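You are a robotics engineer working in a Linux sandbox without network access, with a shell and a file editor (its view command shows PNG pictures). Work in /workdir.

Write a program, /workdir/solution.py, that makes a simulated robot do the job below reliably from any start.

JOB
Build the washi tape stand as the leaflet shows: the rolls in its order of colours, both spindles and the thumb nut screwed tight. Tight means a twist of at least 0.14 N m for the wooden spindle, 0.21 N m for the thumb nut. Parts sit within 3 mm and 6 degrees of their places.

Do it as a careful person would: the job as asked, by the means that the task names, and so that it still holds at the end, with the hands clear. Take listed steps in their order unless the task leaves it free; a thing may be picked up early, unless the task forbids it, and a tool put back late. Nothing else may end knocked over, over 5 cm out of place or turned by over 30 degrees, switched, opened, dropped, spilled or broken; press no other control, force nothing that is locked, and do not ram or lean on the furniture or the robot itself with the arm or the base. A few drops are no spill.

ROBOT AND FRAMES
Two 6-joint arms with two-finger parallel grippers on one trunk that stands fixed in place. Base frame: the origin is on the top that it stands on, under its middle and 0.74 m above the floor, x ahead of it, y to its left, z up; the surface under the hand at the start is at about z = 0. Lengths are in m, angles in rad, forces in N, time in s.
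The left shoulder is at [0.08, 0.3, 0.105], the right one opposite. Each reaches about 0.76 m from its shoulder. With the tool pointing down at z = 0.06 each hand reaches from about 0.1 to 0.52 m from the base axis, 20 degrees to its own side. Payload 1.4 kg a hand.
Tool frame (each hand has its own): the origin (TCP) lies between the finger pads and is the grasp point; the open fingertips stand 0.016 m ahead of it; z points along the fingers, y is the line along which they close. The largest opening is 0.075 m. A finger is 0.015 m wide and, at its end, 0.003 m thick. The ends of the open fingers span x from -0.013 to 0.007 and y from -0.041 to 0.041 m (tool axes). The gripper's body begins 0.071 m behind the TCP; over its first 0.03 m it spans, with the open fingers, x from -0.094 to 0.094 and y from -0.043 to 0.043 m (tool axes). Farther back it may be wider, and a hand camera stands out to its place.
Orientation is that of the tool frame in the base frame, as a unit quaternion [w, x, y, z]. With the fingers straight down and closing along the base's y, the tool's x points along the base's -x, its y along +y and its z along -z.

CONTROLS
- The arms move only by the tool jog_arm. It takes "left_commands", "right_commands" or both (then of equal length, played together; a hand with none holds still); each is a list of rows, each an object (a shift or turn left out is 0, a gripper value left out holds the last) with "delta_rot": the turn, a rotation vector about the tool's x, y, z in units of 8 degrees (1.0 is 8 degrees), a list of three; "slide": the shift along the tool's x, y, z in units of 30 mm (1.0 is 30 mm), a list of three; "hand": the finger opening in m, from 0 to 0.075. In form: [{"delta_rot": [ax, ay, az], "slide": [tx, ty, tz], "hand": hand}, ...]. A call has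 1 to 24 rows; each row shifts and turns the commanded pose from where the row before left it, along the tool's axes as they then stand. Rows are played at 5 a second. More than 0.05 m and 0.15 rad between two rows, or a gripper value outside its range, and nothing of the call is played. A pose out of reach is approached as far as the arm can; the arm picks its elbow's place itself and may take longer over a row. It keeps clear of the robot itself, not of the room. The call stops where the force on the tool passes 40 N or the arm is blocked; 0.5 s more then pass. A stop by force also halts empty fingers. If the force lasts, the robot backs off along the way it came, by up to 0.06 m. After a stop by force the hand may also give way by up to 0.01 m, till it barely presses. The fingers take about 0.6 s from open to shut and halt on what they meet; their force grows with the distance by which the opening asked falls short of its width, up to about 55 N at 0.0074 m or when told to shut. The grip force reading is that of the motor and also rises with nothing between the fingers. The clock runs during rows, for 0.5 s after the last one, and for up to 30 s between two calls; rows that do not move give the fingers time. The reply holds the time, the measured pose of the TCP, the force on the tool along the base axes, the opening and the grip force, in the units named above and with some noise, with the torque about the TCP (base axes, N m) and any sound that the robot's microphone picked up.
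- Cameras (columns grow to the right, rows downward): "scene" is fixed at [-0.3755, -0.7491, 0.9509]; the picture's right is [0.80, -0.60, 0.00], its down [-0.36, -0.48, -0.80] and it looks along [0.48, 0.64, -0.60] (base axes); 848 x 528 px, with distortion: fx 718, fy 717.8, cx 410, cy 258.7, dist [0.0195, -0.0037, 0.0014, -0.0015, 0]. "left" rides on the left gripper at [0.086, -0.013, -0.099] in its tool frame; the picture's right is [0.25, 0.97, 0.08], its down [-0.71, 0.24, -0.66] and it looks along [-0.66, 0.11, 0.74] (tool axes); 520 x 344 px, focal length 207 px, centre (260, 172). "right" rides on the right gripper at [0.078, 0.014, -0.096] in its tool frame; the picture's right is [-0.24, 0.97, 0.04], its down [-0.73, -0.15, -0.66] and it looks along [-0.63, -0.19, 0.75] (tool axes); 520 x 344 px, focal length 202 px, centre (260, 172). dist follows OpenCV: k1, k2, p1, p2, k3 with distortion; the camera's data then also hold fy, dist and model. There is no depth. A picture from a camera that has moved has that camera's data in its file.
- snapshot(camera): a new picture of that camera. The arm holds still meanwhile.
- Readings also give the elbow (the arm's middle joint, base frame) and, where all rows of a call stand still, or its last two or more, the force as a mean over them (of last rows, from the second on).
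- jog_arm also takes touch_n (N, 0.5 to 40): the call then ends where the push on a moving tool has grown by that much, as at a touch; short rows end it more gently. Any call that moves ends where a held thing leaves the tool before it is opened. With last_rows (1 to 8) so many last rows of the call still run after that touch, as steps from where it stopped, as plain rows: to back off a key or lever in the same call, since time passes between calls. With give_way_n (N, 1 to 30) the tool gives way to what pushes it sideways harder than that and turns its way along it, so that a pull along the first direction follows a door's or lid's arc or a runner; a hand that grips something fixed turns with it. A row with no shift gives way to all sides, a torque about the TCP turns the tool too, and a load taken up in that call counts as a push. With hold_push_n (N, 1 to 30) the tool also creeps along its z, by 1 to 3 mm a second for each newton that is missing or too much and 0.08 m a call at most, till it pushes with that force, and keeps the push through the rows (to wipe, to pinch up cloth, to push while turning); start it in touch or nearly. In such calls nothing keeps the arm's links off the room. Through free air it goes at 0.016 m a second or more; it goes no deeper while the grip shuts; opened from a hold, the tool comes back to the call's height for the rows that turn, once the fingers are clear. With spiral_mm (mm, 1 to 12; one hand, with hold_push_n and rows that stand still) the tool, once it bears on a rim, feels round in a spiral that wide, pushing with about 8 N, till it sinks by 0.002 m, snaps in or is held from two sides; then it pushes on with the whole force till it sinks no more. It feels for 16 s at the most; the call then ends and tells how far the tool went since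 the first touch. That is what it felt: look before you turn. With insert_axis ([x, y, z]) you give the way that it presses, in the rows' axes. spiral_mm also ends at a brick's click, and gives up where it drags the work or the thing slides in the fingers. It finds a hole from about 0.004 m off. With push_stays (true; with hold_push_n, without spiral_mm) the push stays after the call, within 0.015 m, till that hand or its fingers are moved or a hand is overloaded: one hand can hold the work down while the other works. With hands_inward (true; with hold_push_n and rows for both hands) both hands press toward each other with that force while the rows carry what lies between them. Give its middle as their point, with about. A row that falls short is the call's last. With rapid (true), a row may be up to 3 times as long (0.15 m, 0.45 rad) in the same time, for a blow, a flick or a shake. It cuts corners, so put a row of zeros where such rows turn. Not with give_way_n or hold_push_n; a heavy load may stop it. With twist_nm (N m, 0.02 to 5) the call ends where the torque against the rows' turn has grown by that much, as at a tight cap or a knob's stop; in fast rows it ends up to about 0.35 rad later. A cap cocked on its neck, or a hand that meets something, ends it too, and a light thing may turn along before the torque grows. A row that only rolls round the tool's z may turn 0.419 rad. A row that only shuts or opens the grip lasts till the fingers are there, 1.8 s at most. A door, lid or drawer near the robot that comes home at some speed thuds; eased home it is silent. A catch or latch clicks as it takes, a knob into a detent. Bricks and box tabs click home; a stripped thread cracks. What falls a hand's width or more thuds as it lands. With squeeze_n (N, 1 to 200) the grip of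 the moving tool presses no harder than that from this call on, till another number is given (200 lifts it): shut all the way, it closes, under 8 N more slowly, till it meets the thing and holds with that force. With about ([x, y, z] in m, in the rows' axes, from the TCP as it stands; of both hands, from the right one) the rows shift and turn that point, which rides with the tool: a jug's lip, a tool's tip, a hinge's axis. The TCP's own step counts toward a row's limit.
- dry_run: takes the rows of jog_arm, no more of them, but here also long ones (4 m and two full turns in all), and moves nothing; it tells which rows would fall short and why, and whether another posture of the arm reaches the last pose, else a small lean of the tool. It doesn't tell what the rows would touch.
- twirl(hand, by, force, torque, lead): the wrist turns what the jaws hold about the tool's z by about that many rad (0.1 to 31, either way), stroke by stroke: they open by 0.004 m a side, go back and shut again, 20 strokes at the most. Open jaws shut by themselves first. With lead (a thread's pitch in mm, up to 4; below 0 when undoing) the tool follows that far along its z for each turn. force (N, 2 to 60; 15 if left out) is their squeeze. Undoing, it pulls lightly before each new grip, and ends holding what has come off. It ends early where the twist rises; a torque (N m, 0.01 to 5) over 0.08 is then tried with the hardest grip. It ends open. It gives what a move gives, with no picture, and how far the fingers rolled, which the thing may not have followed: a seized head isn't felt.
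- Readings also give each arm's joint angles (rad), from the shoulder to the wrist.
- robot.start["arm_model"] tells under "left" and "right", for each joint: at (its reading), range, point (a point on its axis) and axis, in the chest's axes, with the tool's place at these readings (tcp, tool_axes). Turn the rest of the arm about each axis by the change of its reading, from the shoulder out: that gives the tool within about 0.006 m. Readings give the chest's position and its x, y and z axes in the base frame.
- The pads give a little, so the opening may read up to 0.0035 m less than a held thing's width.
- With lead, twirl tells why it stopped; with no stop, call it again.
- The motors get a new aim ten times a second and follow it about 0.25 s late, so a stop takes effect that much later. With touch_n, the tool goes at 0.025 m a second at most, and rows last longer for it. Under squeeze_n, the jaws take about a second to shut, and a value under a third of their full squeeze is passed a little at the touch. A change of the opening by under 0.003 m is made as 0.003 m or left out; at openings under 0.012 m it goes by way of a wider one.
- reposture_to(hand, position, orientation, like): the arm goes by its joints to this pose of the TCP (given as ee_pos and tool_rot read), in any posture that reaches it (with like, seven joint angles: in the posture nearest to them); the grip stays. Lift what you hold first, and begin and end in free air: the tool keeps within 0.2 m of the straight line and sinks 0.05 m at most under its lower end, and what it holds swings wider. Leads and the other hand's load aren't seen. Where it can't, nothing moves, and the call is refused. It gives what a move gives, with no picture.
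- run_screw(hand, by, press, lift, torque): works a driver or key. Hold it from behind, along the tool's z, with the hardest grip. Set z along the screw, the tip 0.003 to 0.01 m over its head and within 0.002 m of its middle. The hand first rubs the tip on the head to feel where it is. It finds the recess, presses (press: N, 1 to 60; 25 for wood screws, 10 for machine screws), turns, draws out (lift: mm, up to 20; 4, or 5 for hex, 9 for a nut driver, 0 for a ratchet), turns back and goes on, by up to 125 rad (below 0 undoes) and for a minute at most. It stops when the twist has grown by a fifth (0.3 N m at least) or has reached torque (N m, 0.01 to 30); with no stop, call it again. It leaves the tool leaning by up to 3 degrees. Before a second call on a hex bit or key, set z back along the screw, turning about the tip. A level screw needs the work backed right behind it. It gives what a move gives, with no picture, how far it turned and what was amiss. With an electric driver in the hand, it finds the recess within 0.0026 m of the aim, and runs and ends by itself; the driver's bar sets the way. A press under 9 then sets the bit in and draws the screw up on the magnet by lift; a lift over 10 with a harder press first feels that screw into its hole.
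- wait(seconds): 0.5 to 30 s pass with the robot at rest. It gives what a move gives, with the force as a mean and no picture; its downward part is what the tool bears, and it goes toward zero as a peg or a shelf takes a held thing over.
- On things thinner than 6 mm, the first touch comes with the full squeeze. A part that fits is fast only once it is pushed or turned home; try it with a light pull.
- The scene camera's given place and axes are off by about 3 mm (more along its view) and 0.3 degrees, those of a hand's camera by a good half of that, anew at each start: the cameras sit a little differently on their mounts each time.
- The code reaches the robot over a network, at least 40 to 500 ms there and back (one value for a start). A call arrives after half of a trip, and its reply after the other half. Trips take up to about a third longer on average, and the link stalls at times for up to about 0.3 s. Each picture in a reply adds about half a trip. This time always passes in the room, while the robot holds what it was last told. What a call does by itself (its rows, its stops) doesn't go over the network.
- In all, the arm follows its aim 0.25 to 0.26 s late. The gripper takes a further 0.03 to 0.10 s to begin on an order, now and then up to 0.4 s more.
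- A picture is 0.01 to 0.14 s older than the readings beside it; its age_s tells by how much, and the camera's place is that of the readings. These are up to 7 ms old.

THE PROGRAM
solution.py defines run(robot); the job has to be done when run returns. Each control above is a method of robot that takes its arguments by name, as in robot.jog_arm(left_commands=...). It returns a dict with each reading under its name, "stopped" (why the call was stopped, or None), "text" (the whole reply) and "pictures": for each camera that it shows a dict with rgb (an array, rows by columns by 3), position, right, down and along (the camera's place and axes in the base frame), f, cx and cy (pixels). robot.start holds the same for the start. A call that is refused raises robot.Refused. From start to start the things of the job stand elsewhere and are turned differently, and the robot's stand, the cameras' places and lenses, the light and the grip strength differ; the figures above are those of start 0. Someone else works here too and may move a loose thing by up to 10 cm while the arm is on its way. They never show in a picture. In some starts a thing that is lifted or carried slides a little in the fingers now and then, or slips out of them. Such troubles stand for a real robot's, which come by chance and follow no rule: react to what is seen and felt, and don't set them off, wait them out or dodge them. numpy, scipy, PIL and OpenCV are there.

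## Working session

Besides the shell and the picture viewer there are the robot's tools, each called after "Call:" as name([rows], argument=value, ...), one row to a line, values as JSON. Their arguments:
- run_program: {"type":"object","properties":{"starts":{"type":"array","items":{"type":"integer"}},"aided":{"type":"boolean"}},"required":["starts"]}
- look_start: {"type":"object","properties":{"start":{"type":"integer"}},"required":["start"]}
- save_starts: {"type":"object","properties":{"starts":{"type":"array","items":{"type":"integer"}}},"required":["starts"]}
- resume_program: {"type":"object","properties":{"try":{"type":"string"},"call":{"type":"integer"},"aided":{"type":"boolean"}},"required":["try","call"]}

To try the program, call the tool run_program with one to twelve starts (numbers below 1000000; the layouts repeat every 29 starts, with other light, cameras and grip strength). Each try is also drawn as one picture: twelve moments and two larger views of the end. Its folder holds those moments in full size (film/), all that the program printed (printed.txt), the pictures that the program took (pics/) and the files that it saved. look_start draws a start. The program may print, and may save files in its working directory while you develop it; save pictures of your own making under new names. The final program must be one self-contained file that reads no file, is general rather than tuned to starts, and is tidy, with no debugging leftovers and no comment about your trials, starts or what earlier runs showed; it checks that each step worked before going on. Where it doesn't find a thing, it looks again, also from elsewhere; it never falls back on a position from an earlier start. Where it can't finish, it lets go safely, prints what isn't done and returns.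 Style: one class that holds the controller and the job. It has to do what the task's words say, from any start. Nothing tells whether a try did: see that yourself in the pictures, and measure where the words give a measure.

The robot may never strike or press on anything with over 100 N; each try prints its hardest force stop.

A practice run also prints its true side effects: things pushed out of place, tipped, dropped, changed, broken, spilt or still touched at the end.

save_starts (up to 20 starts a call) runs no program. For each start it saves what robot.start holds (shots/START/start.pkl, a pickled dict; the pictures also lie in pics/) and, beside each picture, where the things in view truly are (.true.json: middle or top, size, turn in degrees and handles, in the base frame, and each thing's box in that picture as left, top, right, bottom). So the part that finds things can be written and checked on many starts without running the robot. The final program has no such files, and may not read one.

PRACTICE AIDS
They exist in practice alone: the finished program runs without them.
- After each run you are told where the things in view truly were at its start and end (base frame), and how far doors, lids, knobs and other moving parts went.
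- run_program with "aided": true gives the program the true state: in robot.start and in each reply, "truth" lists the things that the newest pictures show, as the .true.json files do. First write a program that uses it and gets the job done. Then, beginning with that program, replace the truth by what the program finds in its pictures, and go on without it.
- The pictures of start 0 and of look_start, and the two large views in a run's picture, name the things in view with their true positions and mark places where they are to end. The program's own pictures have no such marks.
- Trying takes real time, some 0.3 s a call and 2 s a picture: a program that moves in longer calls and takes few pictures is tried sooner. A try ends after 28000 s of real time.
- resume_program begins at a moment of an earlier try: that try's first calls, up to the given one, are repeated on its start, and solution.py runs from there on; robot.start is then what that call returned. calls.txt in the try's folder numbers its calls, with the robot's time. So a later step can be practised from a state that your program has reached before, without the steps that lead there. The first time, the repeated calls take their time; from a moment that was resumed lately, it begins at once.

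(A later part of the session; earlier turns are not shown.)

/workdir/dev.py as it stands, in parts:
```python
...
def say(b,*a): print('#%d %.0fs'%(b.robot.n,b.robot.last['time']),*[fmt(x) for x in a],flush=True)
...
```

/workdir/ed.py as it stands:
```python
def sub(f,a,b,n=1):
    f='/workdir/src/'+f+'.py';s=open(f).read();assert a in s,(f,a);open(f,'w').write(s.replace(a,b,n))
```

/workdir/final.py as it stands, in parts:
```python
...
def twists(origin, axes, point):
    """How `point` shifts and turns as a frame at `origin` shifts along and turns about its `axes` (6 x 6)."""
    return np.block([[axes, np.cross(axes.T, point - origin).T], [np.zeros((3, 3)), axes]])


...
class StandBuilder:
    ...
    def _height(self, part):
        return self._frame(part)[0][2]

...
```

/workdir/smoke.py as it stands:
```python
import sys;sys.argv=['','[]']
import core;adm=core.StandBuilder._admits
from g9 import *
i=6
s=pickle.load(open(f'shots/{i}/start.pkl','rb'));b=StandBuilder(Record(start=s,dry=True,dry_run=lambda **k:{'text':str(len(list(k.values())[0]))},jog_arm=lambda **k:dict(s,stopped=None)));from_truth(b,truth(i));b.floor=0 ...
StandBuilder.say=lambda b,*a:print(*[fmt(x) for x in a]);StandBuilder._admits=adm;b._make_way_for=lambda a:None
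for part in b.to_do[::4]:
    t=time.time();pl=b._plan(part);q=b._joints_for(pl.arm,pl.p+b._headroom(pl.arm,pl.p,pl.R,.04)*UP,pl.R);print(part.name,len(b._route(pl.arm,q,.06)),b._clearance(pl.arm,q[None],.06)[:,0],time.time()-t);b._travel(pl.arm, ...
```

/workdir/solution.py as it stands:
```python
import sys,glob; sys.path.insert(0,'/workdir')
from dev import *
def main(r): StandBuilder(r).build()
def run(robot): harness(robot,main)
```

```bash
cd /workdir && sed -n 1590,1951p final.py
```

```text
                return
            self._settle(arm, part.p + part.R @ offset + rise * UP, (0.004, 0.008, 0.004))
            self._glide(arm, part.p + part.R @ offset + lower * UP, part.R @ axes)
        self._settle(arm, part.p + part.R @ offset, (0.0007, 0.0005, 0.0007))
        self._seize(arm, part)
        arm.held = part
        self._hand_over(part, arm)
        self._add_doubt(part, [0.0005, 0.005, 0.0005, 0.05, 0.01, 0.05])
        self._centre_in_jaws(part)
        self._rise(arm, 0.035)

    def _check_hold(self, arm, least=0.002):
        """Make sure that the jaws still have their part, and see how it sits in them."""
        part = arm.held
        if not self._feels(arm, part):
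            raise RuntimeError(f"the {part.name} has slipped out")
        for slide in (least, 0.006, 0.012):
            spread = [0.3 * slide, 0.0002, 0.3 * slide, 0.002, 15 * slide, 0.002]
            ways = np.c_[twists(PINCH, np.eye(3), part.p) * spread, np.r_[slide * UP @ self._tool(arm)[1], 0, 0, 0]]
            self.covariance[part.slot, part.slot] += ways @ ways.T
            scores = self._look(arm, part)
            if scores.get(part.name, 1) >= MATCH:
                break
        return scores

    def _set_down(self, arm, p, R):
        """Put the held part on the table at a pose."""
        part = arm.held
        leans = np.unique(GRIPS[part.kind].lean * np.linspace(-1, 1, 5))
        holds = PINCH + about("y", leans) @ (part.p - PINCH), about("y", leans) @ part.R
        reach = self._reaches(arm, part, holds, p, R, (0.002, 0.025))
        if np.isinf(reach.cost.min()):
            raise RuntimeError(f"the {part.name} cannot be put down there")
        best = np.unravel_index(np.argmin(reach.cost + 2.5 * np.abs(leans)[:, None]), reach.cost.shape)
        tool_p, tool_R = reach.p[best], reach.R[best]
        self._travel(arm, self._joints_for(arm, tool_p + 0.025 * UP, tool_R))
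        self._check_hold(arm)
        if not leans[best[0]]:
            tool_p, tool_R = self._tool_for(arm, p, R, tool_R)
        self._glide(arm, tool_p + 0.005 * UP, tool_R)
        self._glide(arm, tool_p - 0.002 * UP, tool_R, free=False)
        self._let_go(arm)
        self._rest(part, np.r_[part.p[:2], p[2]], R, 0.002, 0.03)
        self._rise(arm, 0.04)

    def _put_aside(self, arm):
        """Leave the held part at a free place, letting go of it as low as the hand can get."""
        part = arm.held
        for height in (0, 0.004, 0.01, 0.02):
            for p, R in self._free_poses(part):
                with suppress(RuntimeError):
                    self._set_down(arm, p + height * UP, R)
                if not arm.held or not self._feels(arm, part):
                    return

    def _fetch(self, part):
        """Get a part into a hand that can take it to its seat, and give that arm."""
        for _ in range(7):
            plan = self._plan(part) or self._plan_clearing(part)
            self._pick(plan.arm, plan.part, plan.p, plan.R)
            if plan.arm.held and plan.stop is None:
                return plan.arm
            if plan.arm.held:
                self._set_down(plan.arm, *plan.stop)
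            self._find_missing(part)
        raise RuntimeError(f"the {part.name} gets no nearer to its place")

    # ---------------------------------------------------------------- mounting parts

    def _over(self, part, height):
        """The pose on the axis of a part's seat at a height."""
        return self.base.p + self.base.R @ [part.seat.x, 0, height], self.base.R

    def _height(self, part):
        return self._frame(part)[0][2]

    def _off_axis(self, part):
        return length(self._frame(part)[0] - self._over(part, self._height(part))[0])

    def _seat_reaches(self, arm, part, holds, top=None):
        """Like _reaches, for a part on its seat's axis. With a thread, `stroke` tells how far it can then be turned."""
        def down_to(height):
            rise = (top or part.seat.entry + 0.008) - height
            return self._reaches(arm, part, holds, *self._over(part, height), (0, rise))

        if part.kind == "roll":
            # A roll slides the last bit by itself; a longer one only where the hand has no room farther down.
            reach = down_to(max(part.seat.z, 0.03))
            reach.cost = np.minimum(reach.cost, down_to(max(part.seat.z, 0.048)).cost + 4)
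            return reach
        reach = down_to(part.seat.z + 0.004 * (part.kind == "nut"))
        if part.seat.twist:
            ahead = np.array([np.roll(reach.cost, k, 1) for k in range(17)])
            steps = np.cumprod(np.isfinite(ahead), 0).sum(0) - 1
            reach.stroke = steps * TURN_STEP
            cost = 0.3 * reach.cost + 24 / np.maximum(steps, 1) + 12 * (1 + reach.R[..., 2, 2])
            reach.cost = np.where(steps > 3, cost, np.inf)
        return reach

    def _line_up(self, arm, like, offset):
        """Bring the held part just above the top of what it goes onto. Tells whether the base was there."""
        part = arm.held
        entry, play = part.seat.entry, part.seat.play
        self._make_way_for(arm)
        self._travel(arm, self._joints_for(arm, *self._tool_for(arm, *self._over(part, entry + 0.014), like)))
        self._add_doubt(self.base, [0.001, 0.001, 0, 0, 0, 0.01])
        if self._is_gone(self.base, self._check_hold(arm), MATCH):
            return False
        if self._height(part) < entry:
            self._rise(arm, entry + 0.01 - self._height(part))
            self._check_hold(arm)
        p, R = self._over(part, entry + 0.004)
        self._glide(arm, *self._tool_for(arm, p + offset, R, like))
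        self._check_hold(arm, 0.0005)
        for _ in range(7):
            point = self._frame(part)[0]
            joints, axes = self._true_arm(arm, arm.q)[2:]
            arc = np.cross(axes[1], point - joints[1])
            target = self._over(part, entry)[0] + offset + 0.003 * arc / arc[2]
            if not self._nudge(arm, point, target - point, (play, 0.001, play)):
                break
        return True

    def _lower(self, arm, depth):
        """Lower the held part by the shoulder alone, so that the other joints keep it lined up."""
        self._nudge(arm, self._frame(arm.held)[0], -depth * UP, (np.inf, 0, np.inf), free=False)

    def _push(self, arm, depth, radii=(), turn=0.0):
        """Aim the held part, upright, some way below where it is; on the way rub it round in circles, or turn it."""
        part = arm.held
        point = self._frame(part)[0]
        p, R = self._tool_for(arm, point, self.base.R, self._tool(arm)[1])
        radii = np.r_[np.repeat(radii, 7), 0]
        turns = about("z", np.linspace(0, turn, len(radii) + 1)[1:])
        p, R = point + turns @ (p - point), turns @ R
        on_top = radii.any() and depth > 0 and point[2] > part.seat.entry - 0.005
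        way = self._give(arm, self._joints_for(arm, p, R), point) if on_top else UP
        stray = point - self._over(part, point[2])[0]
        p += radii[:, None] * about("z", 0.9 * np.arange(len(radii)))[..., 0] - depth * way
        self._trace(arm, p - unit(stray) * np.clip(length(stray) - 0.0025, 0, 0.002), R, free=False)
        sunk = point[2] - self._height(part)
        return sunk

    def _slide_on(self, arm):
        """Lower the lined-up part onto its seat, working it past whatever it catches on. Tells whether it got there."""
        part = arm.held
        self._lower(arm, 0.008)
        rubs = 0
        caught = self._height(part) > part.seat.entry - 0.0025
        while self._height(part) > part.seat.clear:
            if caught:
                rubs += 1
                if rubs > (2 if self._height(part) > part.seat.entry - 0.004 else 5):
                    return False
                self._push(arm, 0.0025, np.array([0.0015, 0.0025, 0.0035, 0.0015]) * (1 if rubs % 2 else 1.5))
            caught = self._push(arm, 0.006) < 0.003
            if self._off_axis(part) > 0.008:
                return False
        heights = np.arange(part.seat.z - 0.001, max(self._height(part), part.seat.z), 0.002)
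        p, R = self._tool_for(arm, self._frame(part)[0] * [1, 1, 0], self.base.R, self._tool(arm)[1])
        room = self._clearance(arm, self._joints_for(arm, p + np.outer(heights, UP), R), arm.gap, spare=[part])[1]
        lowest = heights[np.argmax(room >= min(0.001, room[-1]))] if part.kind == "roll" else heights[0]
        self._glide(arm, p + lowest * UP, R, free=False, pace=0.008)
        for _ in range(3):
            if self._height(part) > lowest + 0.004:
                self._push(arm, 0.006, (0.002,))
        self._check_hold(arm)
        p, R = self._frame(part)
        highest = p[2] + BAR_HALF[0] * abs(R[2, 0]) * (part.kind == "bar")
        return highest < lowest + max(0.007, part.shape.height / 4) and self._off_axis(part) < 0.005

    def _start_thread(self, arm, stroke):
        """Turn the lined-up part onto its thread. Tells whether it then holds against a light pull."""
        self._lower(arm, 0.007)
        self._push(arm, 0.003, (0.002, 0.004, 0.006, 0.004, 0.002))
        self._push(arm, 0.004, (0.002, 0.002, 0), -stroke)
        return self._is_fast(arm)

    def _is_fast(self, arm, radii=()):
        """Whether the held part withstands a pull that is too light to lift the base."""
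        risen = 0.0
        for pull in (0.007, 0.009, 0.011):
            risen -= self._push(arm, -pull, radii)
            if risen > 0.0045 or arm.pull > 4:
                break
        return risen <= 0.0045

    def _leave_on_seat(self, arm):
        part = arm.held
        self._let_go(arm)
        self._seat(part, part.seat.z + THREAD_LENGTH * bool(part.seat.twist))

    def _lift_off(self, arm):
        """Lift the held part clear of its seat by light pulls, or leave it there if it does not come."""
        while arm.held and self._height(arm.held) < arm.held.seat.entry + 0.005:
            if self._is_fast(arm) and self._is_fast(arm, (0.002,)):
                self._leave_on_seat(arm)

    def _put_on(self, part):
        """Fetch a part and leave it on its seat, or on the first turn of its thread."""
        arm = self._fetch(part)
        for attempt in range(16):
            reach = self._seat_reaches(arm, part, None, part.seat.entry)
            if np.isinf(reach.cost.min()):
                raise RuntimeError(f"the {part.name} sits badly in the jaws")
            best = 0, reach.cost.argmin()
            offset = 0.001 * np.sqrt(max(attempt - 1, 0)) * about("z", 2.4 * attempt)[:, 0]
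            if not self._line_up(arm, reach.R[best], offset):
                self._rise(arm, max(ABOVE_ALL - self._height(part), 0.005))
                self._find_again(self.base)
            elif self._start_thread(arm, reach.stroke[best]) if part.seat.twist else self._slide_on(arm):
                self._leave_on_seat(arm)
            else:
                self._lift_off(arm)
            if not arm.held:
                return
        raise RuntimeError(f"the {part.name} does not go on")

    def _plan_strokes(self, part):
        """Choose the arm, the grasp and the angle of the strokes with which a part is screwed down."""
        holds, top = self._holds(part), part.seat.z + THREAD_LENGTH
        reaches = [(arm, self._seat_reaches(arm, part, holds, top)) for arm in self.arms.values()]
        arm, reach = min(reaches, key=lambda pair: pair[1].cost.min() + 2 * (pair[0] is not self.busy))
        if np.isinf(reach.cost.min()):
            raise RuntimeError(f"no hand can turn the {part.name}")
        best = np.unravel_index(reach.cost.argmin(), reach.cost.shape)
        return Record(arm=arm, part=part, hold=holds[0][best[0]], R=reach.R[best], angle=reach.stroke[best])

    def _wound(self, stroke):
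        """How far through a stroke the hand is."""
        turn = heading(stroke.R[:, 1]) - heading(self._tool(stroke.arm)[1][:, 1])
        return stroke.angle / 2 + wrap(turn - stroke.angle / 2)

    def _stroke_pose(self, stroke, angle):
        R = about("z", -angle) @ stroke.R
        return self._frame(stroke.part)[0] - R @ stroke.hold, R

    def _wind(self, stroke, end, step=0.27, sink=0.0, **options):
        """Swing the hand round a part's axis up to an angle of its stroke."""
        start = self._wound(stroke)
        p, R = self._stroke_pose(stroke, np.linspace(start, end, int(abs(end - start) / step) + 2)[1:])
        self._trace(stroke.arm, p - sink * UP, R, rapid=step > 0.14, free=not sink, **options)

    def _tighten(self, stroke):
        """Lean on a snug part with the hardest grip. Tells whether it bears well over the twist that counts as tight.

        The twist is read with the joints' friction and some noise in it, hence the margins.
        """
        arm, needed, twists = stroke.arm, stroke.part.seat.twist, []
        self._wind(stroke, stroke.angle / 2 - 0.3)
        self._seize(arm, stroke.part, 200)
        for angle in stroke.angle / 2 + np.linspace(-0.25, 0.3, 10):
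            self._wind(stroke, angle, 0.1, 0.002)
            twists.append(arm.twist)
            if twists[-1] > needed + 0.24 or sum(twists[-3:]) / 3 > needed + 0.15:
                return True
        return False

    def _screw_down(self, part):
        """Turn a started part stroke by stroke until it is tight."""
        stroke = self._plan_strokes(part)
        arm = stroke.arm
        self._make_way_for(arm)
        angle = self._wound(stroke)
        away = length(self._tool(arm)[0] - self._stroke_pose(stroke, angle)[0])
        if away > 0.012 or not -0.4 < angle < stroke.angle + 0.4:
            q = self._joints_for(arm, *self._stroke_pose(stroke, stroke.angle / 2))
            self._travel(arm, self._raised(arm, q, 0.03), part.opening)
            self._look(arm, part)
            self._glide(arm, *self._stroke_pose(stroke, stroke.angle / 2))
        for _ in range(int(2 * np.pi * (THREAD_LENGTH / THREAD_PITCH + 5) / stroke.angle)):
            self._wind(stroke, 0)
            self._add_doubt(part, [0, 0, 0.0004, 0, 0, 0])
            self._look(arm, part)
            self._settle(arm, self._stroke_pose(stroke, self._wound(stroke))[0], (0.003, 0.002, 0.003))
            nearly_down = part.p[2] < part.seat.z + 0.002
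            self._seize(arm, part, 28)
            try:
                self._wind(stroke, stroke.angle, 0.13 if nearly_down else 0.27, 0.001, twist_nm=0.18)
                snug = arm.twist > 0.17
            except RuntimeError:
                snug = True
            part.p[2] = max(part.p[2] - THREAD_PITCH * self._wound(stroke) / (2 * np.pi), part.seat.z)
            self._grip(arm, part.opening)
            if snug:
                tight = self._tighten(stroke)
                self._grip(arm, part.opening)
                self._add_doubt(self.base, [0.002, 0.002, 0, 0, 0, 0.03])
                if tight and part.p[2] < part.seat.z + 0.003:
                    return
        raise RuntimeError(f"the {part.name} does not get tight")

    # ---------------------------------------------------------------- the job

    def _mount(self, part):
        """Do one step of the leaflet, from whatever state the part is in."""
        self.handled = part
        self._find_missing(part)
        if part.carrier is not self.base:
            self._put_on(part)
        if part.seat.twist:
            self._screw_down(part)
        arm = self.busy
        self._withdraw(arm)
        if self._is_gone(part, self._look(arm, part)) and part.misses:
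            raise RuntimeError(f"the {part.name} is not on its seat")

    def _recover(self):
        """After a setback, get the hands empty and clear, and mark the part last handled to be looked for again."""
        part = self.handled
        arm = part.carrier if self._is_arm(part.carrier) else self.busy
        if arm.held and self._feels(arm, part):
            self._make_way_for(arm)
            if self.base.p is not None and self._off_axis(part) < 0.02:
                self._lift_off(arm)
        if arm.held and self._feels(arm, part):
            self._put_aside(arm)
        part.misses = 2
        if arm.held:
            self._let_go(arm)
        else:
            self._grip(arm, max(min(arm.gap, FULL_OPENING), part.opening))
        self._withdraw(arm)

    def _do_step(self, part):
        """Mount a part, and try anew after each of the first few setbacks."""
        self.setbacks, self.false_alarms = 0, set()
        while True:
            try:
                if self.setbacks:
                    self._recover()
                return self._mount(part)
            except (RuntimeError, ValueError, self.robot.Refused):
                self.setbacks += 1
                if self.setbacks > 7:
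                    raise

    def _stand_down(self):
        """Leave both hands empty and clear of the work."""
        for arm in self.arms.values():
            for _ in range(3):
                with suppress(RuntimeError, ValueError, self.robot.Refused):
                    if arm.held or (self.to_do and arm is self.busy):
                        self._recover()
                    self._park(arm)
                    break

    def build(self):
        """Do the whole job, and say what is left undone if it cannot be finished."""
        try:
            self._survey()
            while self.to_do:
                self._do_step(self.to_do[0])
                del self.to_do[0]
            print("The stand is built.")
        except Exception as trouble:
            print(f"Gave up: {trouble}. Not mounted, or not tight: {', '.join(part.name for part in self.to_do)}.")
        self._stand_down()


def run(robot):
    StandBuilder(robot).build()
```

```bash
cd /workdir && grep -n "sunk" src/*.py; grep -n "twists" src/h_mount.py
```

```text
src/h_mount.py:77:        sunk = point[2] - self._height(part)
src/h_mount.py:78:        self.say('push', depth * 1e3, len(radii), turn, 'sunk', sunk * 1e3, self.where(arm.held), arm.force, arm.twist) #D
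src/h_mount.py:79:        return sunk
189:        arm, needed, twists = stroke.arm, stroke.part.seat.twist, []
194:            twists.append(arm.twist)
195:            if twists[-1] > needed + 0.24 or sum(twists[-3:]) / 3 > needed + 0.15:
196:                self.say('tightened', np.array(twists)) #D
198:        self.say('not tightened', np.array(twists)) #D
```

```bash
cd /workdir && export OMP_NUM_THREADS=1 OPENBLAS_NUM_THREADS=1 && python3 - <<'E'
from ed import sub
sub('h_mount', """        sunk = point[2] - self._height(part)
""", """        sunk = point[2] - self._height(part) #D
""")
sub('h_mount', """        return sunk
""", """        return point[2] - self._height(part)
""")
sub('h_mount', '''        """Aim the held part, upright, some way below where it is; on the way rub it round in circles, or turn it."""
''', '''        """Aim the held part, upright, some way below where it is; on the way rub it round in circles, or turn it.

        Gives how far it has sunk.
        """
''')
sub('h_mount', "arm, needed, twists = stroke.arm", "arm, needed, readings = stroke.arm")
sub('h_mount', "twists.append(arm.twist)", "readings.append(arm.twist)")
sub('h_mount', "if twists[-1] > needed + 0.24 or sum(twists[-3:]) / 3", "if readings[-1] > needed + 0.24 or sum(readings[-3:]) / 3")
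sub('h_mount', "self.say('tightened', np.array(twists))", "self.say('tightened', np.array(readings))")
sub('h_mount', "self.say('not tightened', np.array(twists))", "self.say('not tightened', np.array(readings))")
E
python3 build.py; awk 'length>120' final.py; grep -n -i -E "truth|start [0-9]|debug|pickle|open\(|imwrite|TODO|earlier|trial" final.py; timeout 500 python3 smoke.py 2>&1 | tail -5; cp final.py solution.py; md5sum solution.py
```

```text
unused own in _relative_motion
bending route 79.09
purple roll 3 [0.04 0.03 0.03  inf] 4.333218574523926
bending route 79.06
plan thumb nut left cost 2.20 0.45 1.68 tilt 7.00 0 via None
thumb nut 3 [0.04 0.03 0.03  inf] 0.7519321441650391
10206a81c56149b9898e018ea7287fe5  solution.py
```

Call:
run_program(starts=[522,523,524,525,526,527,528,529])

```text
start 522: the program ran to its end; ended at 2414 s after 1134 calls; force stops 0; side effects: none; picture: runs/043_start522/film.png
truly, at the start (base frame, m): iron stand base middle [0.383, 0.088, 0.051], turned -91.0 degrees; brass tube middle [0.196, 0.02, 0.032], turned -101.0 degrees; orange dotty washi roll middle [0.259, 0.18, 0.007], turned 52.0 degrees; yellow dotty washi roll middle [0.464, -0.144, 0.007], turned -161.0 degrees; green dotty washi roll middle [0.273, 0.089, 0.007], turned -131.0 degrees; teal dotty washi roll middle [0.317, 0.316, 0.007], turned 39.0 degrees; blue dotty washi roll middle [0.185, 0.305, 0.007], turned 26.0 degrees; purple dotty washi roll middle [0.403, -0.208, 0.007], turned -76.0 degrees; pink dotty washi roll middle [0.114, 0.121, 0.007], turned 125.0 degrees; keeper bar middle [0.439, 0.295, 0.005], turned -133.0 degrees; wooden spindle middle [0.469, 0.179, 0.014], turned -38.0 degrees; wooden spindle middle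 [0.456, 0.065, 0.014], turned -75.0 degrees; thumb nut middle [0.299, -0.038, 0.007], turned 114.0 degrees; brass press cap middle [0.419, -0.267, 0.006], turned 86.0 degrees; brass press cap middle [0.358, -0.277, 0.006], turned 116.0 degrees; brass press cap middle [0.447, -0.305, 0.006], turned 117.0 degrees
truly, at the end (base frame, m): iron stand base middle [0.383, 0.088, 0.051], turned -90.0 degrees; brass tube middle [0.383, 0.087, 0.05], turned -123.0 degrees; red dotty washi roll middle [0.383, 0.136, 0.025], turned 76.0 degrees; orange dotty washi roll middle [0.382, 0.135, 0.04], turned -4.0 degrees; yellow dotty washi roll middle [0.384, 0.137, 0.055], turned -105.0 degrees; green dotty washi roll middle [0.382, 0.135, 0.07], turned -127.0 degrees; keeper bar middle [0.382, 0.091, 0.105], turned 89.0 degrees; wooden spindle middle [0.383, 0.136, 0.054], turned 50.0 degrees; thumb nut middle [0.299, -0.038, 0.007], turned 114.0 degrees; pink disc charm middle [0.204, -0.417, 0.004], turned -35.0 degrees; yellow star charm middle [0.263, -0.342, 0.004], turned -68.0 degrees; plaque back middle [0.332, -0.483, 0.027], turned -89.0 degrees; red heart charm middle [0.274, -0.291, 0.004], turned -36.0 degrees; brass press cap middle [0.358, -0.277, 0.006], turned 116.0 degrees; starry backing board middle [0.452, -0.444, 0.013], turned -91.0 degrees; thick spacer frame middle [0.266, -0.689, 0.019], turned -89.0 degrees
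Gave up: the keeper bar cannot be found. Not mounted, or not tight: keeper bar, thumb nut.

start 523: the program ran to its end; ended at 1114 s after 673 calls; force stops 0; side effects: none; picture: runs/043_start523/film.png
truly, at the start (base frame, m): iron stand base middle [0.32, 0.066, 0.048], turned 91.0 degrees; brass tube middle [0.149, 0.073, 0.029], turned -87.0 degrees; red dotty washi roll middle [0.393, 0.026, 0.005], turned -64.0 degrees; orange dotty washi roll middle [0.398, -0.173, 0.005], turned 62.0 degrees; yellow dotty washi roll middle [0.171, 0.335, 0.005], turned 148.0 degrees; green dotty washi roll middle [0.15, 0.28, 0.005], turned -25.0 degrees; teal dotty washi roll middle [0.22, 0.143, 0.005], turned -8.0 degrees; blue dotty washi roll middle [0.282, 0.216, 0.005], turned 152.0 degrees; purple dotty washi roll middle [0.324, -0.055, 0.005], turned 96.0 degrees; pink dotty washi roll middle [0.406, 0.128, 0.005], turned 32.0 degrees; keeper bar middle [0.342, 0.43, 0.002], turned 99.0 degrees; wooden spindle middle [0.238, -0.003, 0.011], turned -93.0 degrees; wooden spindle middle [0.155, -0.001, 0.011], turned 58.0 degrees; thumb nut middle [0.133, -0.067, 0.004], turned 150.0 degrees; brass press cap middle [0.337, -0.23, 0.004], turned 107.0 degrees; starry backing board middle [0.398, -0.412, 0.013], turned -73.0 degrees
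truly, at the end (base frame, m): iron stand base middle [0.318, 0.066, 0.048], turned 89.0 degrees; brass tube middle [0.318, 0.065, 0.047], turned -103.0 degrees; red dotty washi roll middle [0.317, 0.017, 0.023], turned -107.0 degrees; orange dotty washi roll middle [0.317, 0.018, 0.038], turned 128.0 degrees; yellow dotty washi roll middle [0.318, 0.018, 0.053], turned -71.0 degrees; green dotty washi roll middle [0.318, 0.018, 0.068], turned 161.0 degrees; teal dotty washi roll middle [0.318, 0.114, 0.023], turned 123.0 degrees; blue dotty washi roll middle [0.318, 0.114, 0.038], turned 84.0 degrees; purple dotty washi roll middle [0.318, 0.113, 0.053], turned 80.0 degrees; pink dotty washi roll middle [0.319, 0.114, 0.068], turned 44.0 degrees; keeper bar middle [0.318, 0.066, 0.085], turned -91.0 degrees; wooden spindle middle [0.318, 0.018, 0.052], turned 116.0 degrees; wooden spindle middle [0.319, 0.114, 0.052], turned -169.0 degrees; thumb nut middle [0.318, 0.066, 0.097], turned -77.0 degrees; plaque back middle [0.275, -0.404, 0.025], turned -90.0 degrees; thick spacer frame middle [0.206, -0.609, 0.016], turned -90.0 degrees
The stand is built.

start 524: the program ran to its end; ended at 968 s after 651 calls; force stops 0; side effects: none; picture: runs/043_start524/film.png
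truly, at the start (base frame, m): iron stand base middle [0.355, 0.038, 0.042], turned 67.0 degrees; brass tube middle [0.264, -0.013, 0.023], turned -75.0 degrees; red dotty washi roll middle [0.25, -0.133, -0.002], turned 77.0 degrees; orange dotty washi roll middle [0.329, -0.156, -0.002], turned -2.0 degrees; yellow dotty washi roll middle [0.214, 0.061, -0.002], turned 172.0 degrees; green dotty washi roll middle [0.375, -0.233, -0.002], turned -96.0 degrees; teal dotty washi roll middle [0.102, -0.153, -0.002], turned -46.0 degrees; blue dotty washi roll middle [0.461, 0.167, -0.002], turned -178.0 degrees; purple dotty washi roll middle [0.337, 0.223, -0.002], turned 57.0 degrees; pink dotty washi roll middle [0.465, 0.227, -0.002], turned -93.0 degrees; keeper bar middle [0.237, 0.167, -0.004], turned 69.0 degrees; wooden spindle middle [0.485, 0.063, 0.005], turned -129.0 degrees; wooden spindle middle [0.434, -0.171, 0.005], turned -129.0 degrees; thumb nut middle [0.108, -0.043, -0.002], turned -111.0 degrees; brass press cap middle [0.35, -0.327, -0.003], turned 101.0 degrees; brass press cap middle [0.303, -0.306, -0.003], turned 125.0 degrees
truly, at the end (base frame, m): iron stand base middle [0.355, 0.038, 0.042], turned 66.0 degrees; brass tube middle [0.356, 0.038, 0.041], turned -22.0 degrees; red dotty washi roll middle [0.336, -0.007, 0.016], turned 114.0 degrees; orange dotty washi roll middle [0.336, -0.005, 0.031], turned 20.0 degrees; yellow dotty washi roll middle [0.337, -0.006, 0.046], turned 149.0 degrees; green dotty washi roll middle [0.336, -0.005, 0.061], turned -59.0 degrees; teal dotty washi roll middle [0.374, 0.082, 0.016], turned -37.0 degrees; blue dotty washi roll middle [0.375, 0.082, 0.031], turned -97.0 degrees; purple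 dotty washi roll middle [0.374, 0.082, 0.046], turned 93.0 degrees; pink dotty washi roll middle [0.375, 0.083, 0.061], turned -77.0 degrees; keeper bar middle [0.355, 0.039, 0.078], turned 66.0 degrees; wooden spindle middle [0.375, 0.082, 0.046], turned 36.0 degrees; wooden spindle middle [0.336, -0.006, 0.046], turned 12.0 degrees; thumb nut middle [0.355, 0.038, 0.09], turned -78.0 degrees; plaque back middle [0.262, -0.497, 0.019], turned -97.0 degrees; pink disc charm middle [0.16, -0.389, -0.005], turned -49.0 degrees
The stand is built.

start 525: the program ran to its end; ended at 1031 s after 639 calls; force stops 0; side effects: none; picture: runs/043_start525/film.png
truly, at the start (base frame, m): iron stand base middle [0.315, 0.083, 0.047], turned -72.0 degrees; brass tube middle [0.386, -0.017, 0.029], turned -108.0 degrees; red dotty washi roll middle [0.195, 0.025, 0.004], turned -3.0 degrees; orange dotty washi roll middle [0.239, 0.237, 0.004], turned 142.0 degrees; yellow dotty washi roll middle [0.387, 0.245, 0.004], turned 155.0 degrees; green dotty washi roll middle [0.365, -0.074, 0.004], turned 94.0 degrees; teal dotty washi roll middle [0.4, -0.197, 0.004], turned 142.0 degrees; blue dotty washi roll middle [0.17, 0.18, 0.004], turned -121.0 degrees; purple dotty washi roll middle [0.263, -0.051, 0.004], turned -32.0 degrees; keeper bar middle [0.39, 0.315, 0.002], turned 176.0 degrees; wooden spindle middle [0.466, 0.043, 0.011], turned -160.0 degrees; wooden spindle middle [0.46, -0.035, 0.011], turned 138.0 degrees; thumb nut middle [0.465, 0.171, 0.004], turned -167.0 degrees; brass press cap middle [0.413, -0.281, 0.003], turned 71.0 degrees; brass press cap middle [0.453, -0.301, 0.003], turned 116.0 degrees; brass press cap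 middle [0.333, -0.316, 0.003], turned 102.0 degrees
truly, at the end (base frame, m): iron stand base middle [0.314, 0.083, 0.047], turned -70.0 degrees; brass tube middle [0.314, 0.083, 0.047], turned -144.0 degrees; red dotty washi roll middle [0.296, 0.128, 0.022], turned 139.0 degrees; orange dotty washi roll middle [0.297, 0.128, 0.037], turned 60.0 degrees; yellow dotty washi roll middle [0.298, 0.129, 0.052], turned 18.0 degrees; green dotty washi roll middle [0.297, 0.128, 0.067], turned 85.0 degrees; teal dotty washi roll middle [0.331, 0.038, 0.022], turned 84.0 degrees; blue dotty washi roll middle [0.331, 0.038, 0.037], turned -55.0 degrees; purple dotty washi roll middle [0.331, 0.038, 0.052], turned -11.0 degrees; pink dotty washi roll middle [0.33, 0.038, 0.067], turned 70.0 degrees; keeper bar middle [0.315, 0.084, 0.084], turned 110.0 degrees; wooden spindle middle [0.297, 0.128, 0.051], turned 74.0 degrees; wooden spindle middle [0.331, 0.038, 0.051], turned 73.0 degrees; thumb nut middle [0.314, 0.083, 0.096], turned -11.0 degrees; pink disc charm middle [0.253, -0.44, 0.001], turned -53.0 degrees; brass press cap middle [0.299, -0.357, 0.003], turned 136.0 degrees
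The stand is built.

start 526: the program ran to its end; ended at 979 s after 650 calls; force stops 0; side effects: none; picture: runs/043_start526/film.png
truly, at the start (base frame, m): iron stand base middle [0.347, 0.172, 0.049], turned -94.0 degrees; brass tube middle [0.218, 0.248, 0.031], turned -50.0 degrees; red dotty washi roll middle [0.166, 0.341, 0.006], turned 44.0 degrees; orange dotty washi roll middle [0.468, 0.283, 0.006], turned 30.0 degrees; yellow dotty washi roll middle [0.427, 0.11, 0.006], turned 102.0 degrees; green dotty washi roll middle [0.436, 0.201, 0.006], turned -41.0 degrees; teal dotty washi roll middle [0.224, 0.362, 0.006], turned 131.0 degrees; blue dotty washi roll middle [0.255, 0.008, 0.006], turned 159.0 degrees; purple dotty washi roll middle [0.306, -0.057, 0.006], turned -53.0 degrees; keeper bar middle [0.345, 0.379, 0.004], turned -171.0 degrees; wooden spindle middle [0.144, 0.23, 0.013], turned -158.0 degrees; wooden spindle middle [0.198, 0.111, 0.013], turned 101.0 degrees; thumb nut middle [0.153, 0.03, 0.006], turned 22.0 degrees; starry backing board middle [0.366, -0.355, 0.014], turned -97.0 degrees; brass press cap middle [0.334, -0.24, 0.005], turned 100.0 degrees; brass press cap middle [0.377, -0.2, 0.005], turned 53.0 degrees
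truly, at the end (base frame, m): iron stand base middle [0.347, 0.172, 0.049], turned -95.0 degrees; brass tube middle [0.346, 0.172, 0.049], turned 130.0 degrees; red dotty washi roll middle [0.351, 0.22, 0.024], turned 16.0 degrees; orange dotty washi roll middle [0.35, 0.219, 0.039], turned 173.0 degrees; yellow dotty washi roll middle [0.35, 0.219, 0.054], turned 120.0 degrees; green dotty washi roll middle [0.351, 0.22, 0.069], turned -77.0 degrees; teal dotty washi roll middle [0.343, 0.124, 0.024], turned 27.0 degrees; blue dotty washi roll middle [0.342, 0.124, 0.039], turned 173.0 degrees; purple dotty washi roll middle [0.342, 0.124, 0.054], turned -52.0 degrees; pink dotty washi roll middle [0.343, 0.125, 0.069], turned -112.0 degrees; keeper bar middle [0.346, 0.172, 0.086], turned 86.0 degrees; wooden spindle middle [0.35, 0.22, 0.053], turned 156.0 degrees; wooden spindle middle [0.343, 0.124, 0.053], turned 114.0 degrees; thumb nut middle [0.347, 0.172, 0.098], turned 162.0 degrees; thick spacer frame middle [0.163, -0.537, 0.018], turned -97.0 degrees; plaque back middle [0.257, -0.342, 0.026], turned -97.0 degrees
The stand is built.

start 527: the program ran to its end; ended at 959 s after 651 calls; force stops 0; side effects: none; picture: runs/043_start527/film.png
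truly, at the start (base frame, m): iron stand base middle [0.353, 0.099, 0.042], turned -78.0 degrees; brass tube middle [0.335, -0.016, 0.023], turned -59.0 degrees; red dotty washi roll middle [0.468, 0.176, -0.002], turned -173.0 degrees; orange dotty washi roll middle [0.49, 0.007, -0.002], turned 69.0 degrees; yellow dotty washi roll middle [0.24, -0.13, -0.002], turned -61.0 degrees; green dotty washi roll middle [0.198, 0.283, -0.002], turned -55.0 degrees; teal dotty washi roll middle [0.305, 0.228, -0.002], turned 98.0 degrees; blue dotty washi roll middle [0.409, -0.022, -0.002], turned -141.0 degrees; purple dotty washi roll middle [0.208, 0.199, -0.002], turned -35.0 degrees; pink dotty washi roll middle [0.496, -0.137, -0.002], turned 71.0 degrees; keeper bar middle [0.337, 0.304, -0.004], turned 180.0 degrees; wooden spindle middle [0.174, 0.122, 0.005], turned 178.0 degrees; wooden spindle middle [0.097, 0.044, 0.005], turned 164.0 degrees; thumb nut middle [0.265, 0.039, -0.002], turned -13.0 degrees; brass press cap middle [0.416, -0.317, -0.003], turned 45.0 degrees; brass press cap middle [0.371, -0.262, -0.003], turned 143.0 degrees
truly, at the end (base frame, m): iron stand base middle [0.353, 0.099, 0.042], turned -79.0 degrees; brass tube middle [0.353, 0.098, 0.041], turned -60.0 degrees; red dotty washi roll middle [0.344, 0.145, 0.016], turned -155.0 degrees; orange dotty washi roll middle [0.345, 0.147, 0.031], turned -103.0 degrees; yellow dotty washi roll middle [0.345, 0.146, 0.046], turned -147.0 degrees; green dotty washi roll middle [0.345, 0.147, 0.061], turned -44.0 degrees; teal dotty washi roll middle [0.363, 0.051, 0.016], turned -7.0 degrees; blue dotty washi roll middle [0.362, 0.053, 0.031], turned -163.0 degrees; purple dotty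 washi roll middle [0.363, 0.052, 0.046], turned 5.0 degrees; pink dotty washi roll middle [0.363, 0.052, 0.061], turned 142.0 degrees; keeper bar middle [0.352, 0.099, 0.078], turned 101.0 degrees; wooden spindle middle [0.344, 0.146, 0.046], turned -20.0 degrees; wooden spindle middle [0.362, 0.052, 0.046], turned -114.0 degrees; thumb nut middle [0.353, 0.099, 0.09], turned 100.0 degrees; pink disc charm middle [0.287, -0.405, -0.005], turned -104.0 degrees; yellow star charm middle [0.241, -0.309, -0.005], turned -84.0 degrees
The stand is built.

start 528: the program ran to its end; ended at 1131 s after 631 calls; force stops 0; side effects: none; picture: runs/043_start528/film.png
truly, at the start (base frame, m): iron stand base middle [0.236, 0.112, 0.048], turned -91.0 degrees; brass tube middle [0.187, -0.014, 0.03], turned -79.0 degrees; red dotty washi roll middle [0.164, 0.362, 0.005], turned -72.0 degrees; orange dotty washi roll middle [0.219, -0.184, 0.005], turned -80.0 degrees; yellow dotty washi roll middle [0.244, -0.087, 0.005], turned -172.0 degrees; green dotty washi roll middle [0.245, 0.266, 0.005], turned -98.0 degrees; teal dotty washi roll middle [0.145, 0.238, 0.005], turned -108.0 degrees; blue dotty washi roll middle [0.31, -0.042, 0.005], turned 39.0 degrees; purple dotty washi roll middle [0.012, -0.122, 0.005], turned 144.0 degrees; pink dotty washi roll middle [0.309, 0.038, 0.005], turned -112.0 degrees; keeper bar middle [0.319, 0.3, 0.003], turned 100.0 degrees; wooden spindle middle [0.145, 0.033, 0.012], turned -82.0 degrees; wooden spindle middle [0.376, -0.104, 0.012], turned -146.0 degrees; thumb nut middle [0.013, 0.132, 0.005], turned 14.0 degrees; brass press cap middle [0.376, -0.262, 0.004], turned 52.0 degrees; brass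 press cap middle [0.329, -0.194, 0.004], turned 122.0 degrees
truly, at the end (base frame, m): iron stand base middle [0.237, 0.113, 0.048], turned -90.0 degrees; brass tube middle [0.236, 0.113, 0.048], turned -107.0 degrees; red dotty washi roll middle [0.236, 0.16, 0.023], turned -104.0 degrees; orange dotty washi roll middle [0.237, 0.161, 0.038], turned -79.0 degrees; yellow dotty washi roll middle [0.237, 0.161, 0.053], turned 173.0 degrees; green dotty washi roll middle [0.236, 0.162, 0.068], turned -177.0 degrees; teal dotty washi roll middle [0.237, 0.065, 0.023], turned 103.0 degrees; blue dotty washi roll middle [0.238, 0.065, 0.038], turned 52.0 degrees; purple dotty washi roll middle [0.236, 0.064, 0.053], turned -110.0 degrees; pink dotty washi roll middle [0.238, 0.065, 0.068], turned -160.0 degrees; keeper bar middle [0.236, 0.113, 0.085], turned -90.0 degrees; wooden spindle middle [0.237, 0.065, 0.052], turned 20.0 degrees; wooden spindle middle [0.236, 0.161, 0.052], turned 105.0 degrees; thumb nut middle [0.237, 0.113, 0.097], turned 98.0 degrees; plaque back middle [0.272, -0.448, 0.025], turned -87.0 degrees; brass press cap middle [0.227, -0.307, 0.004], turned 131.0 degrees
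The stand is built.

start 529: the program ran to its end; ended at 938 s after 633 calls; force stops 0; side effects: none; picture: runs/043_start529/film.png
truly, at the start (base frame, m): iron stand base middle [0.305, 0.164, 0.042], turned 18.0 degrees; brass tube middle [0.329, 0.023, 0.023], turned -75.0 degrees; red dotty washi roll middle [0.478, 0.035, -0.002], turned -79.0 degrees; orange dotty washi roll middle [0.281, 0.08, -0.002], turned 114.0 degrees; yellow dotty washi roll middle [0.132, 0.217, -0.002], turned 94.0 degrees; green dotty washi roll middle [0.367, 0.057, -0.002], turned -163.0 degrees; teal dotty washi roll middle [0.122, -0.002, -0.002], turned -18.0 degrees; blue dotty washi roll middle [0.467, 0.189, -0.002], turned 21.0 degrees; purple dotty washi roll middle [0.161, -0.089, -0.002], turned -73.0 degrees; pink dotty washi roll middle [0.407, -0.138, -0.002], turned -137.0 degrees; keeper bar middle [0.308, 0.375, -0.004], turned -28.0 degrees; wooden spindle middle [0.21, 0.006, 0.005], turned 92.0 degrees; wooden spindle middle [0.412, -0.071, 0.005], turned 6.0 degrees; thumb nut middle [0.423, 0.067, -0.002], turned 33.0 degrees; brass press cap middle [0.394, -0.308, -0.003], turned 139.0 degrees; brass press cap middle [0.358, -0.257, -0.003], turned 133.0 degrees
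truly, at the end (base frame, m): iron stand base middle [0.306, 0.164, 0.042], turned -5.0 degrees; brass tube middle [0.306, 0.164, 0.041], turned -34.0 degrees; red dotty washi roll middle [0.258, 0.169, 0.016], turned -98.0 degrees; orange dotty washi roll middle [0.258, 0.169, 0.031], turned 163.0 degrees; yellow dotty washi roll middle [0.258, 0.169, 0.046], turned -74.0 degrees; green dotty washi roll middle [0.258, 0.169, 0.061], turned 142.0 degrees; teal dotty washi roll middle [0.353, 0.159, 0.016], turned -107.0 degrees; blue dotty washi roll middle [0.353, 0.159, 0.031], turned 81.0 degrees; purple dotty washi roll middle [0.353, 0.159, 0.046], turned -55.0 degrees; pink dotty washi roll middle [0.353, 0.159, 0.061], turned -121.0 degrees; keeper bar middle [0.305, 0.164, 0.078], turned -5.0 degrees; wooden spindle middle [0.353, 0.16, 0.045], turned 153.0 degrees; wooden spindle middle [0.258, 0.168, 0.045], turned -88.0 degrees; thumb nut middle [0.306, 0.164, 0.09], turned 12.0 degrees; pink disc charm middle [0.253, -0.385, -0.005], turned -44.0 degrees; plaque back middle [0.32, -0.416, 0.018], turned -92.0 degrees
The stand is built.
```

View /workdir/runs/043_start522/film.png

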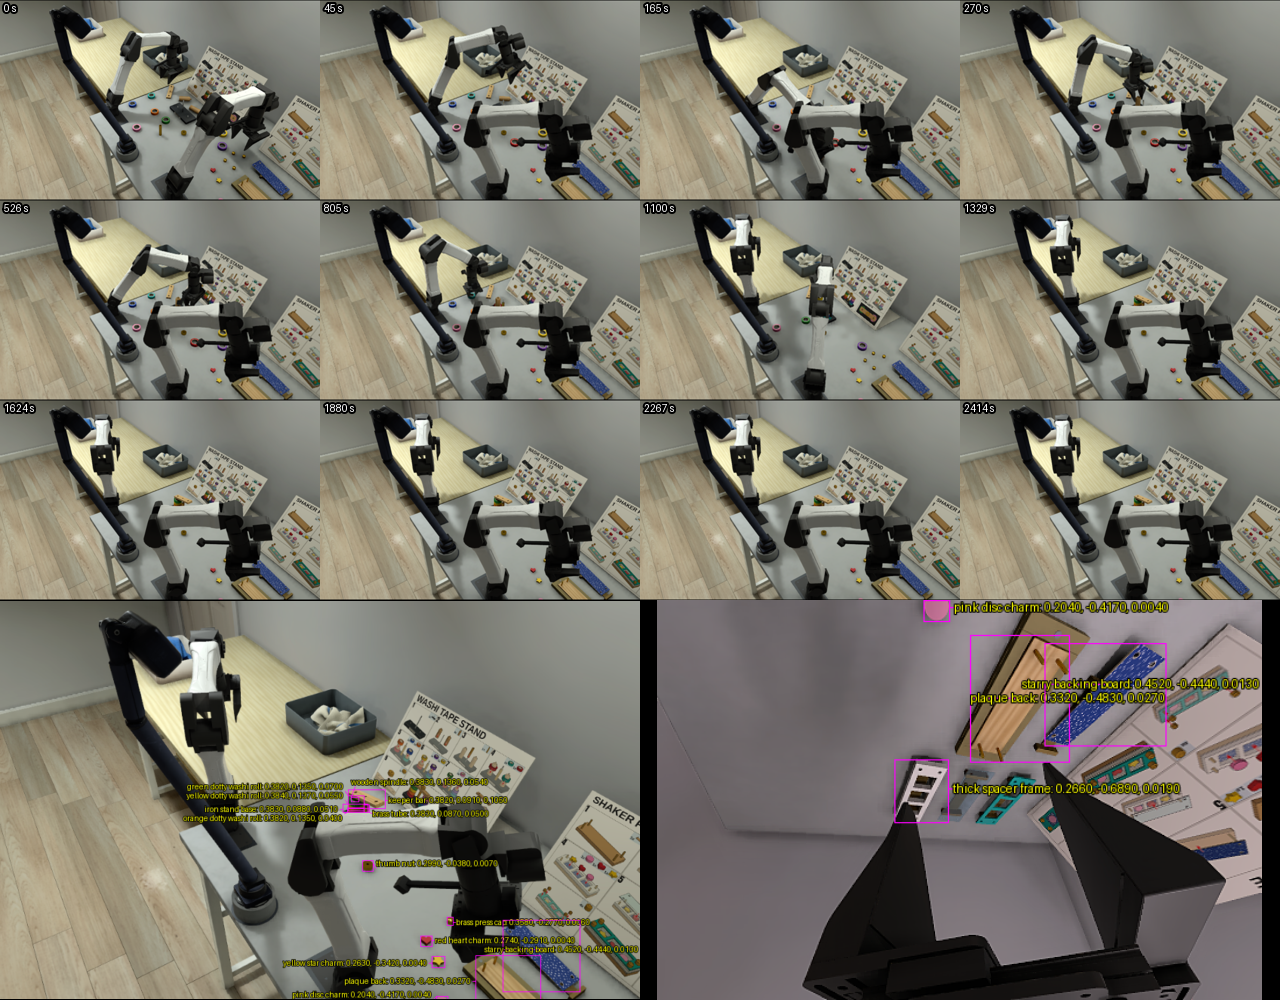

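```bash
cd /workdir && for d in runs/043_*; do echo "== $d"; grep -n -E "left the tool|leant on|thud|crack|blocked" $d/calls.txt | cut -c1-220; done; ls runs/043_start522; ls runs/043_start522/pics | wc -l; cat tx.py
```

```text
== runs/043_start522
== runs/043_start523
== runs/043_start524
== runs/043_start525
== runs/043_start526
== runs/043_start527
== runs/043_start528
== runs/043_start529
calls.txt
film
film.png
pics
printed.txt
solution.py
704
import pickle,glob,sys,numpy as np
d=glob.glob('runs/'+sys.argv[1]+'*')[0]
log=pickle.load(open(d+'/log.pkl','rb'));base=pickle.load(open(d+'/states.pkl','rb'))[0]
for n in range(int(sys.argv[2]),int(sys.argv[3])+1):
    name,k,r=log[n-base]
    s='left' if 'left_commands' in k else 'right' if 'right_commands' in k else None
    extra=[x for x in r.get('text','').split('\n') if x and not x.startswith(('left_','right_','chest','time'))]
    if name=='snapshot': continue
    print(n,name,s,len(k.get(f'{s}_commands',[])),r.get(f'{s}_ee_pos'),np.round(r.get(f'{s}_joint angles',0),2),r.get(f'{s}_finger_gap'),' '.join(extra)[:int(sys.argv[4]) if len(sys.argv)>4 else 300])
```

```bash
cd /workdir && awk '{print}' runs/043_start522/calls.txt | sed -n 1,8p | cut -c1-200; grep -n "" runs/043_start522/calls.txt | awk -F: '$1>640 && $1<800' | cut -c1-150 | grep -v snapshot | head -120
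```

```text
1 2.9 s jog_arm
2 5.5 s jog_arm
3 5.9 s snapshot
4 11.9 s jog_arm
5 12.3 s snapshot
6 18.6 s jog_arm
7 19.0 s snapshot
8 21.1 s jog_arm
641:641 1183.4 s jog_arm
643:643 1185.5 s jog_arm
644:644 1187.0 s jog_arm
646:646 1191.6 s jog_arm
648:648 1193.8 s jog_arm
650:650 1195.6 s jog_arm
651:651 1196.7 s jog_arm
652:652 1197.8 s jog_arm
653:653 1200.1 s jog_arm
654:654 1201.6 s jog_arm
655:655 1204.6 s jog_arm
657:657 1206.7 s jog_arm
659:659 1208.7 s jog_arm
660:660 1209.8 s jog_arm
661:661 1210.9 s jog_arm
662:662 1212.0 s jog_arm
663:663 1214.2 s jog_arm
665:665 1216.3 s jog_arm
666:666 1218.0 s jog_arm
668:668 1223.4 s jog_arm
669:669 1228.2 s jog_arm
671:671 1230.5 s jog_arm
673:673 1232.4 s jog_arm
674:674 1233.5 s jog_arm
675:675 1234.6 s jog_arm
676:676 1237.0 s jog_arm
677:677 1238.5 s jog_arm
678:678 1240.4 s jog_arm
680:680 1242.2 s jog_arm
682:682 1244.1 s jog_arm
683:683 1245.2 s jog_arm
684:684 1246.4 s jog_arm
685:685 1247.5 s jog_arm
686:686 1248.8 s jog_arm
688:688 1250.8 s jog_arm
689:689 1252.4 s jog_arm
691:691 1256.0 s jog_arm
693:693 1258.2 s jog_arm
695:695 1260.0 s jog_arm
696:696 1261.2 s jog_arm
697:697 1263.3 s jog_arm
698:698 1264.8 s jog_arm
699:699 1267.8 s jog_arm
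701:701 1269.8 s jog_arm
703:703 1271.7 s jog_arm
704:704 1272.8 s jog_arm
705:705 1273.9 s jog_arm
706:706 1275.2 s jog_arm
707:707 1276.3 s jog_arm
708:708 1277.6 s jog_arm
710:710 1279.7 s jog_arm
711:711 1281.2 s jog_arm
713:713 1287.8 s jog_arm
714:714 1289.3 s jog_arm
716:716 1291.5 s jog_arm
718:718 1293.2 s jog_arm
719:719 1294.4 s jog_arm
720:720 1296.6 s jog_arm
721:721 1298.1 s jog_arm
722:722 1303.5 s jog_arm
723:723 1304.4 s jog_arm
724:724 1305.7 s jog_arm
725:725 1306.8 s jog_arm
726:726 1309.2 s jog_arm
728:728 1312.6 s jog_arm
730:730 1316.7 s jog_arm
732:732 1320.5 s jog_arm
734:734 1328.4 s jog_arm
736:736 1334.5 s jog_arm
738:738 1337.0 s jog_arm
740:740 1343.4 s jog_arm
742:742 1347.8 s jog_arm
744:744 1351.9 s jog_arm
745:745 1355.8 s jog_arm
747:747 1359.0 s jog_arm
749:749 1361.8 s jog_arm
751:751 1364.5 s jog_arm
753:753 1368.3 s jog_arm
755:755 1371.2 s jog_arm
757:757 1374.5 s jog_arm
759:759 1377.9 s jog_arm
761:761 1396.8 s jog_arm
763:763 1401.6 s jog_arm
765:765 1405.1 s jog_arm
767:767 1411.3 s jog_arm
769:769 1414.0 s jog_arm
771:771 1417.6 s jog_arm
772:772 1421.3 s jog_arm
774:774 1423.9 s jog_arm
776:776 1427.7 s jog_arm
778:778 1429.8 s jog_arm
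780:780 1432.8 s jog_arm
782:782 1435.5 s jog_arm
784:784 1437.5 s jog_arm
786:786 1440.2 s jog_arm
788:788 1471.9 s jog_arm
789:789 1473.0 s jog_arm
790:790 1478.0 s jog_arm
792:792 1484.8 s jog_arm
794:794 1488.0 s jog_arm
796:796 1493.3 s jog_arm
798:798 1495.8 s jog_arm
```

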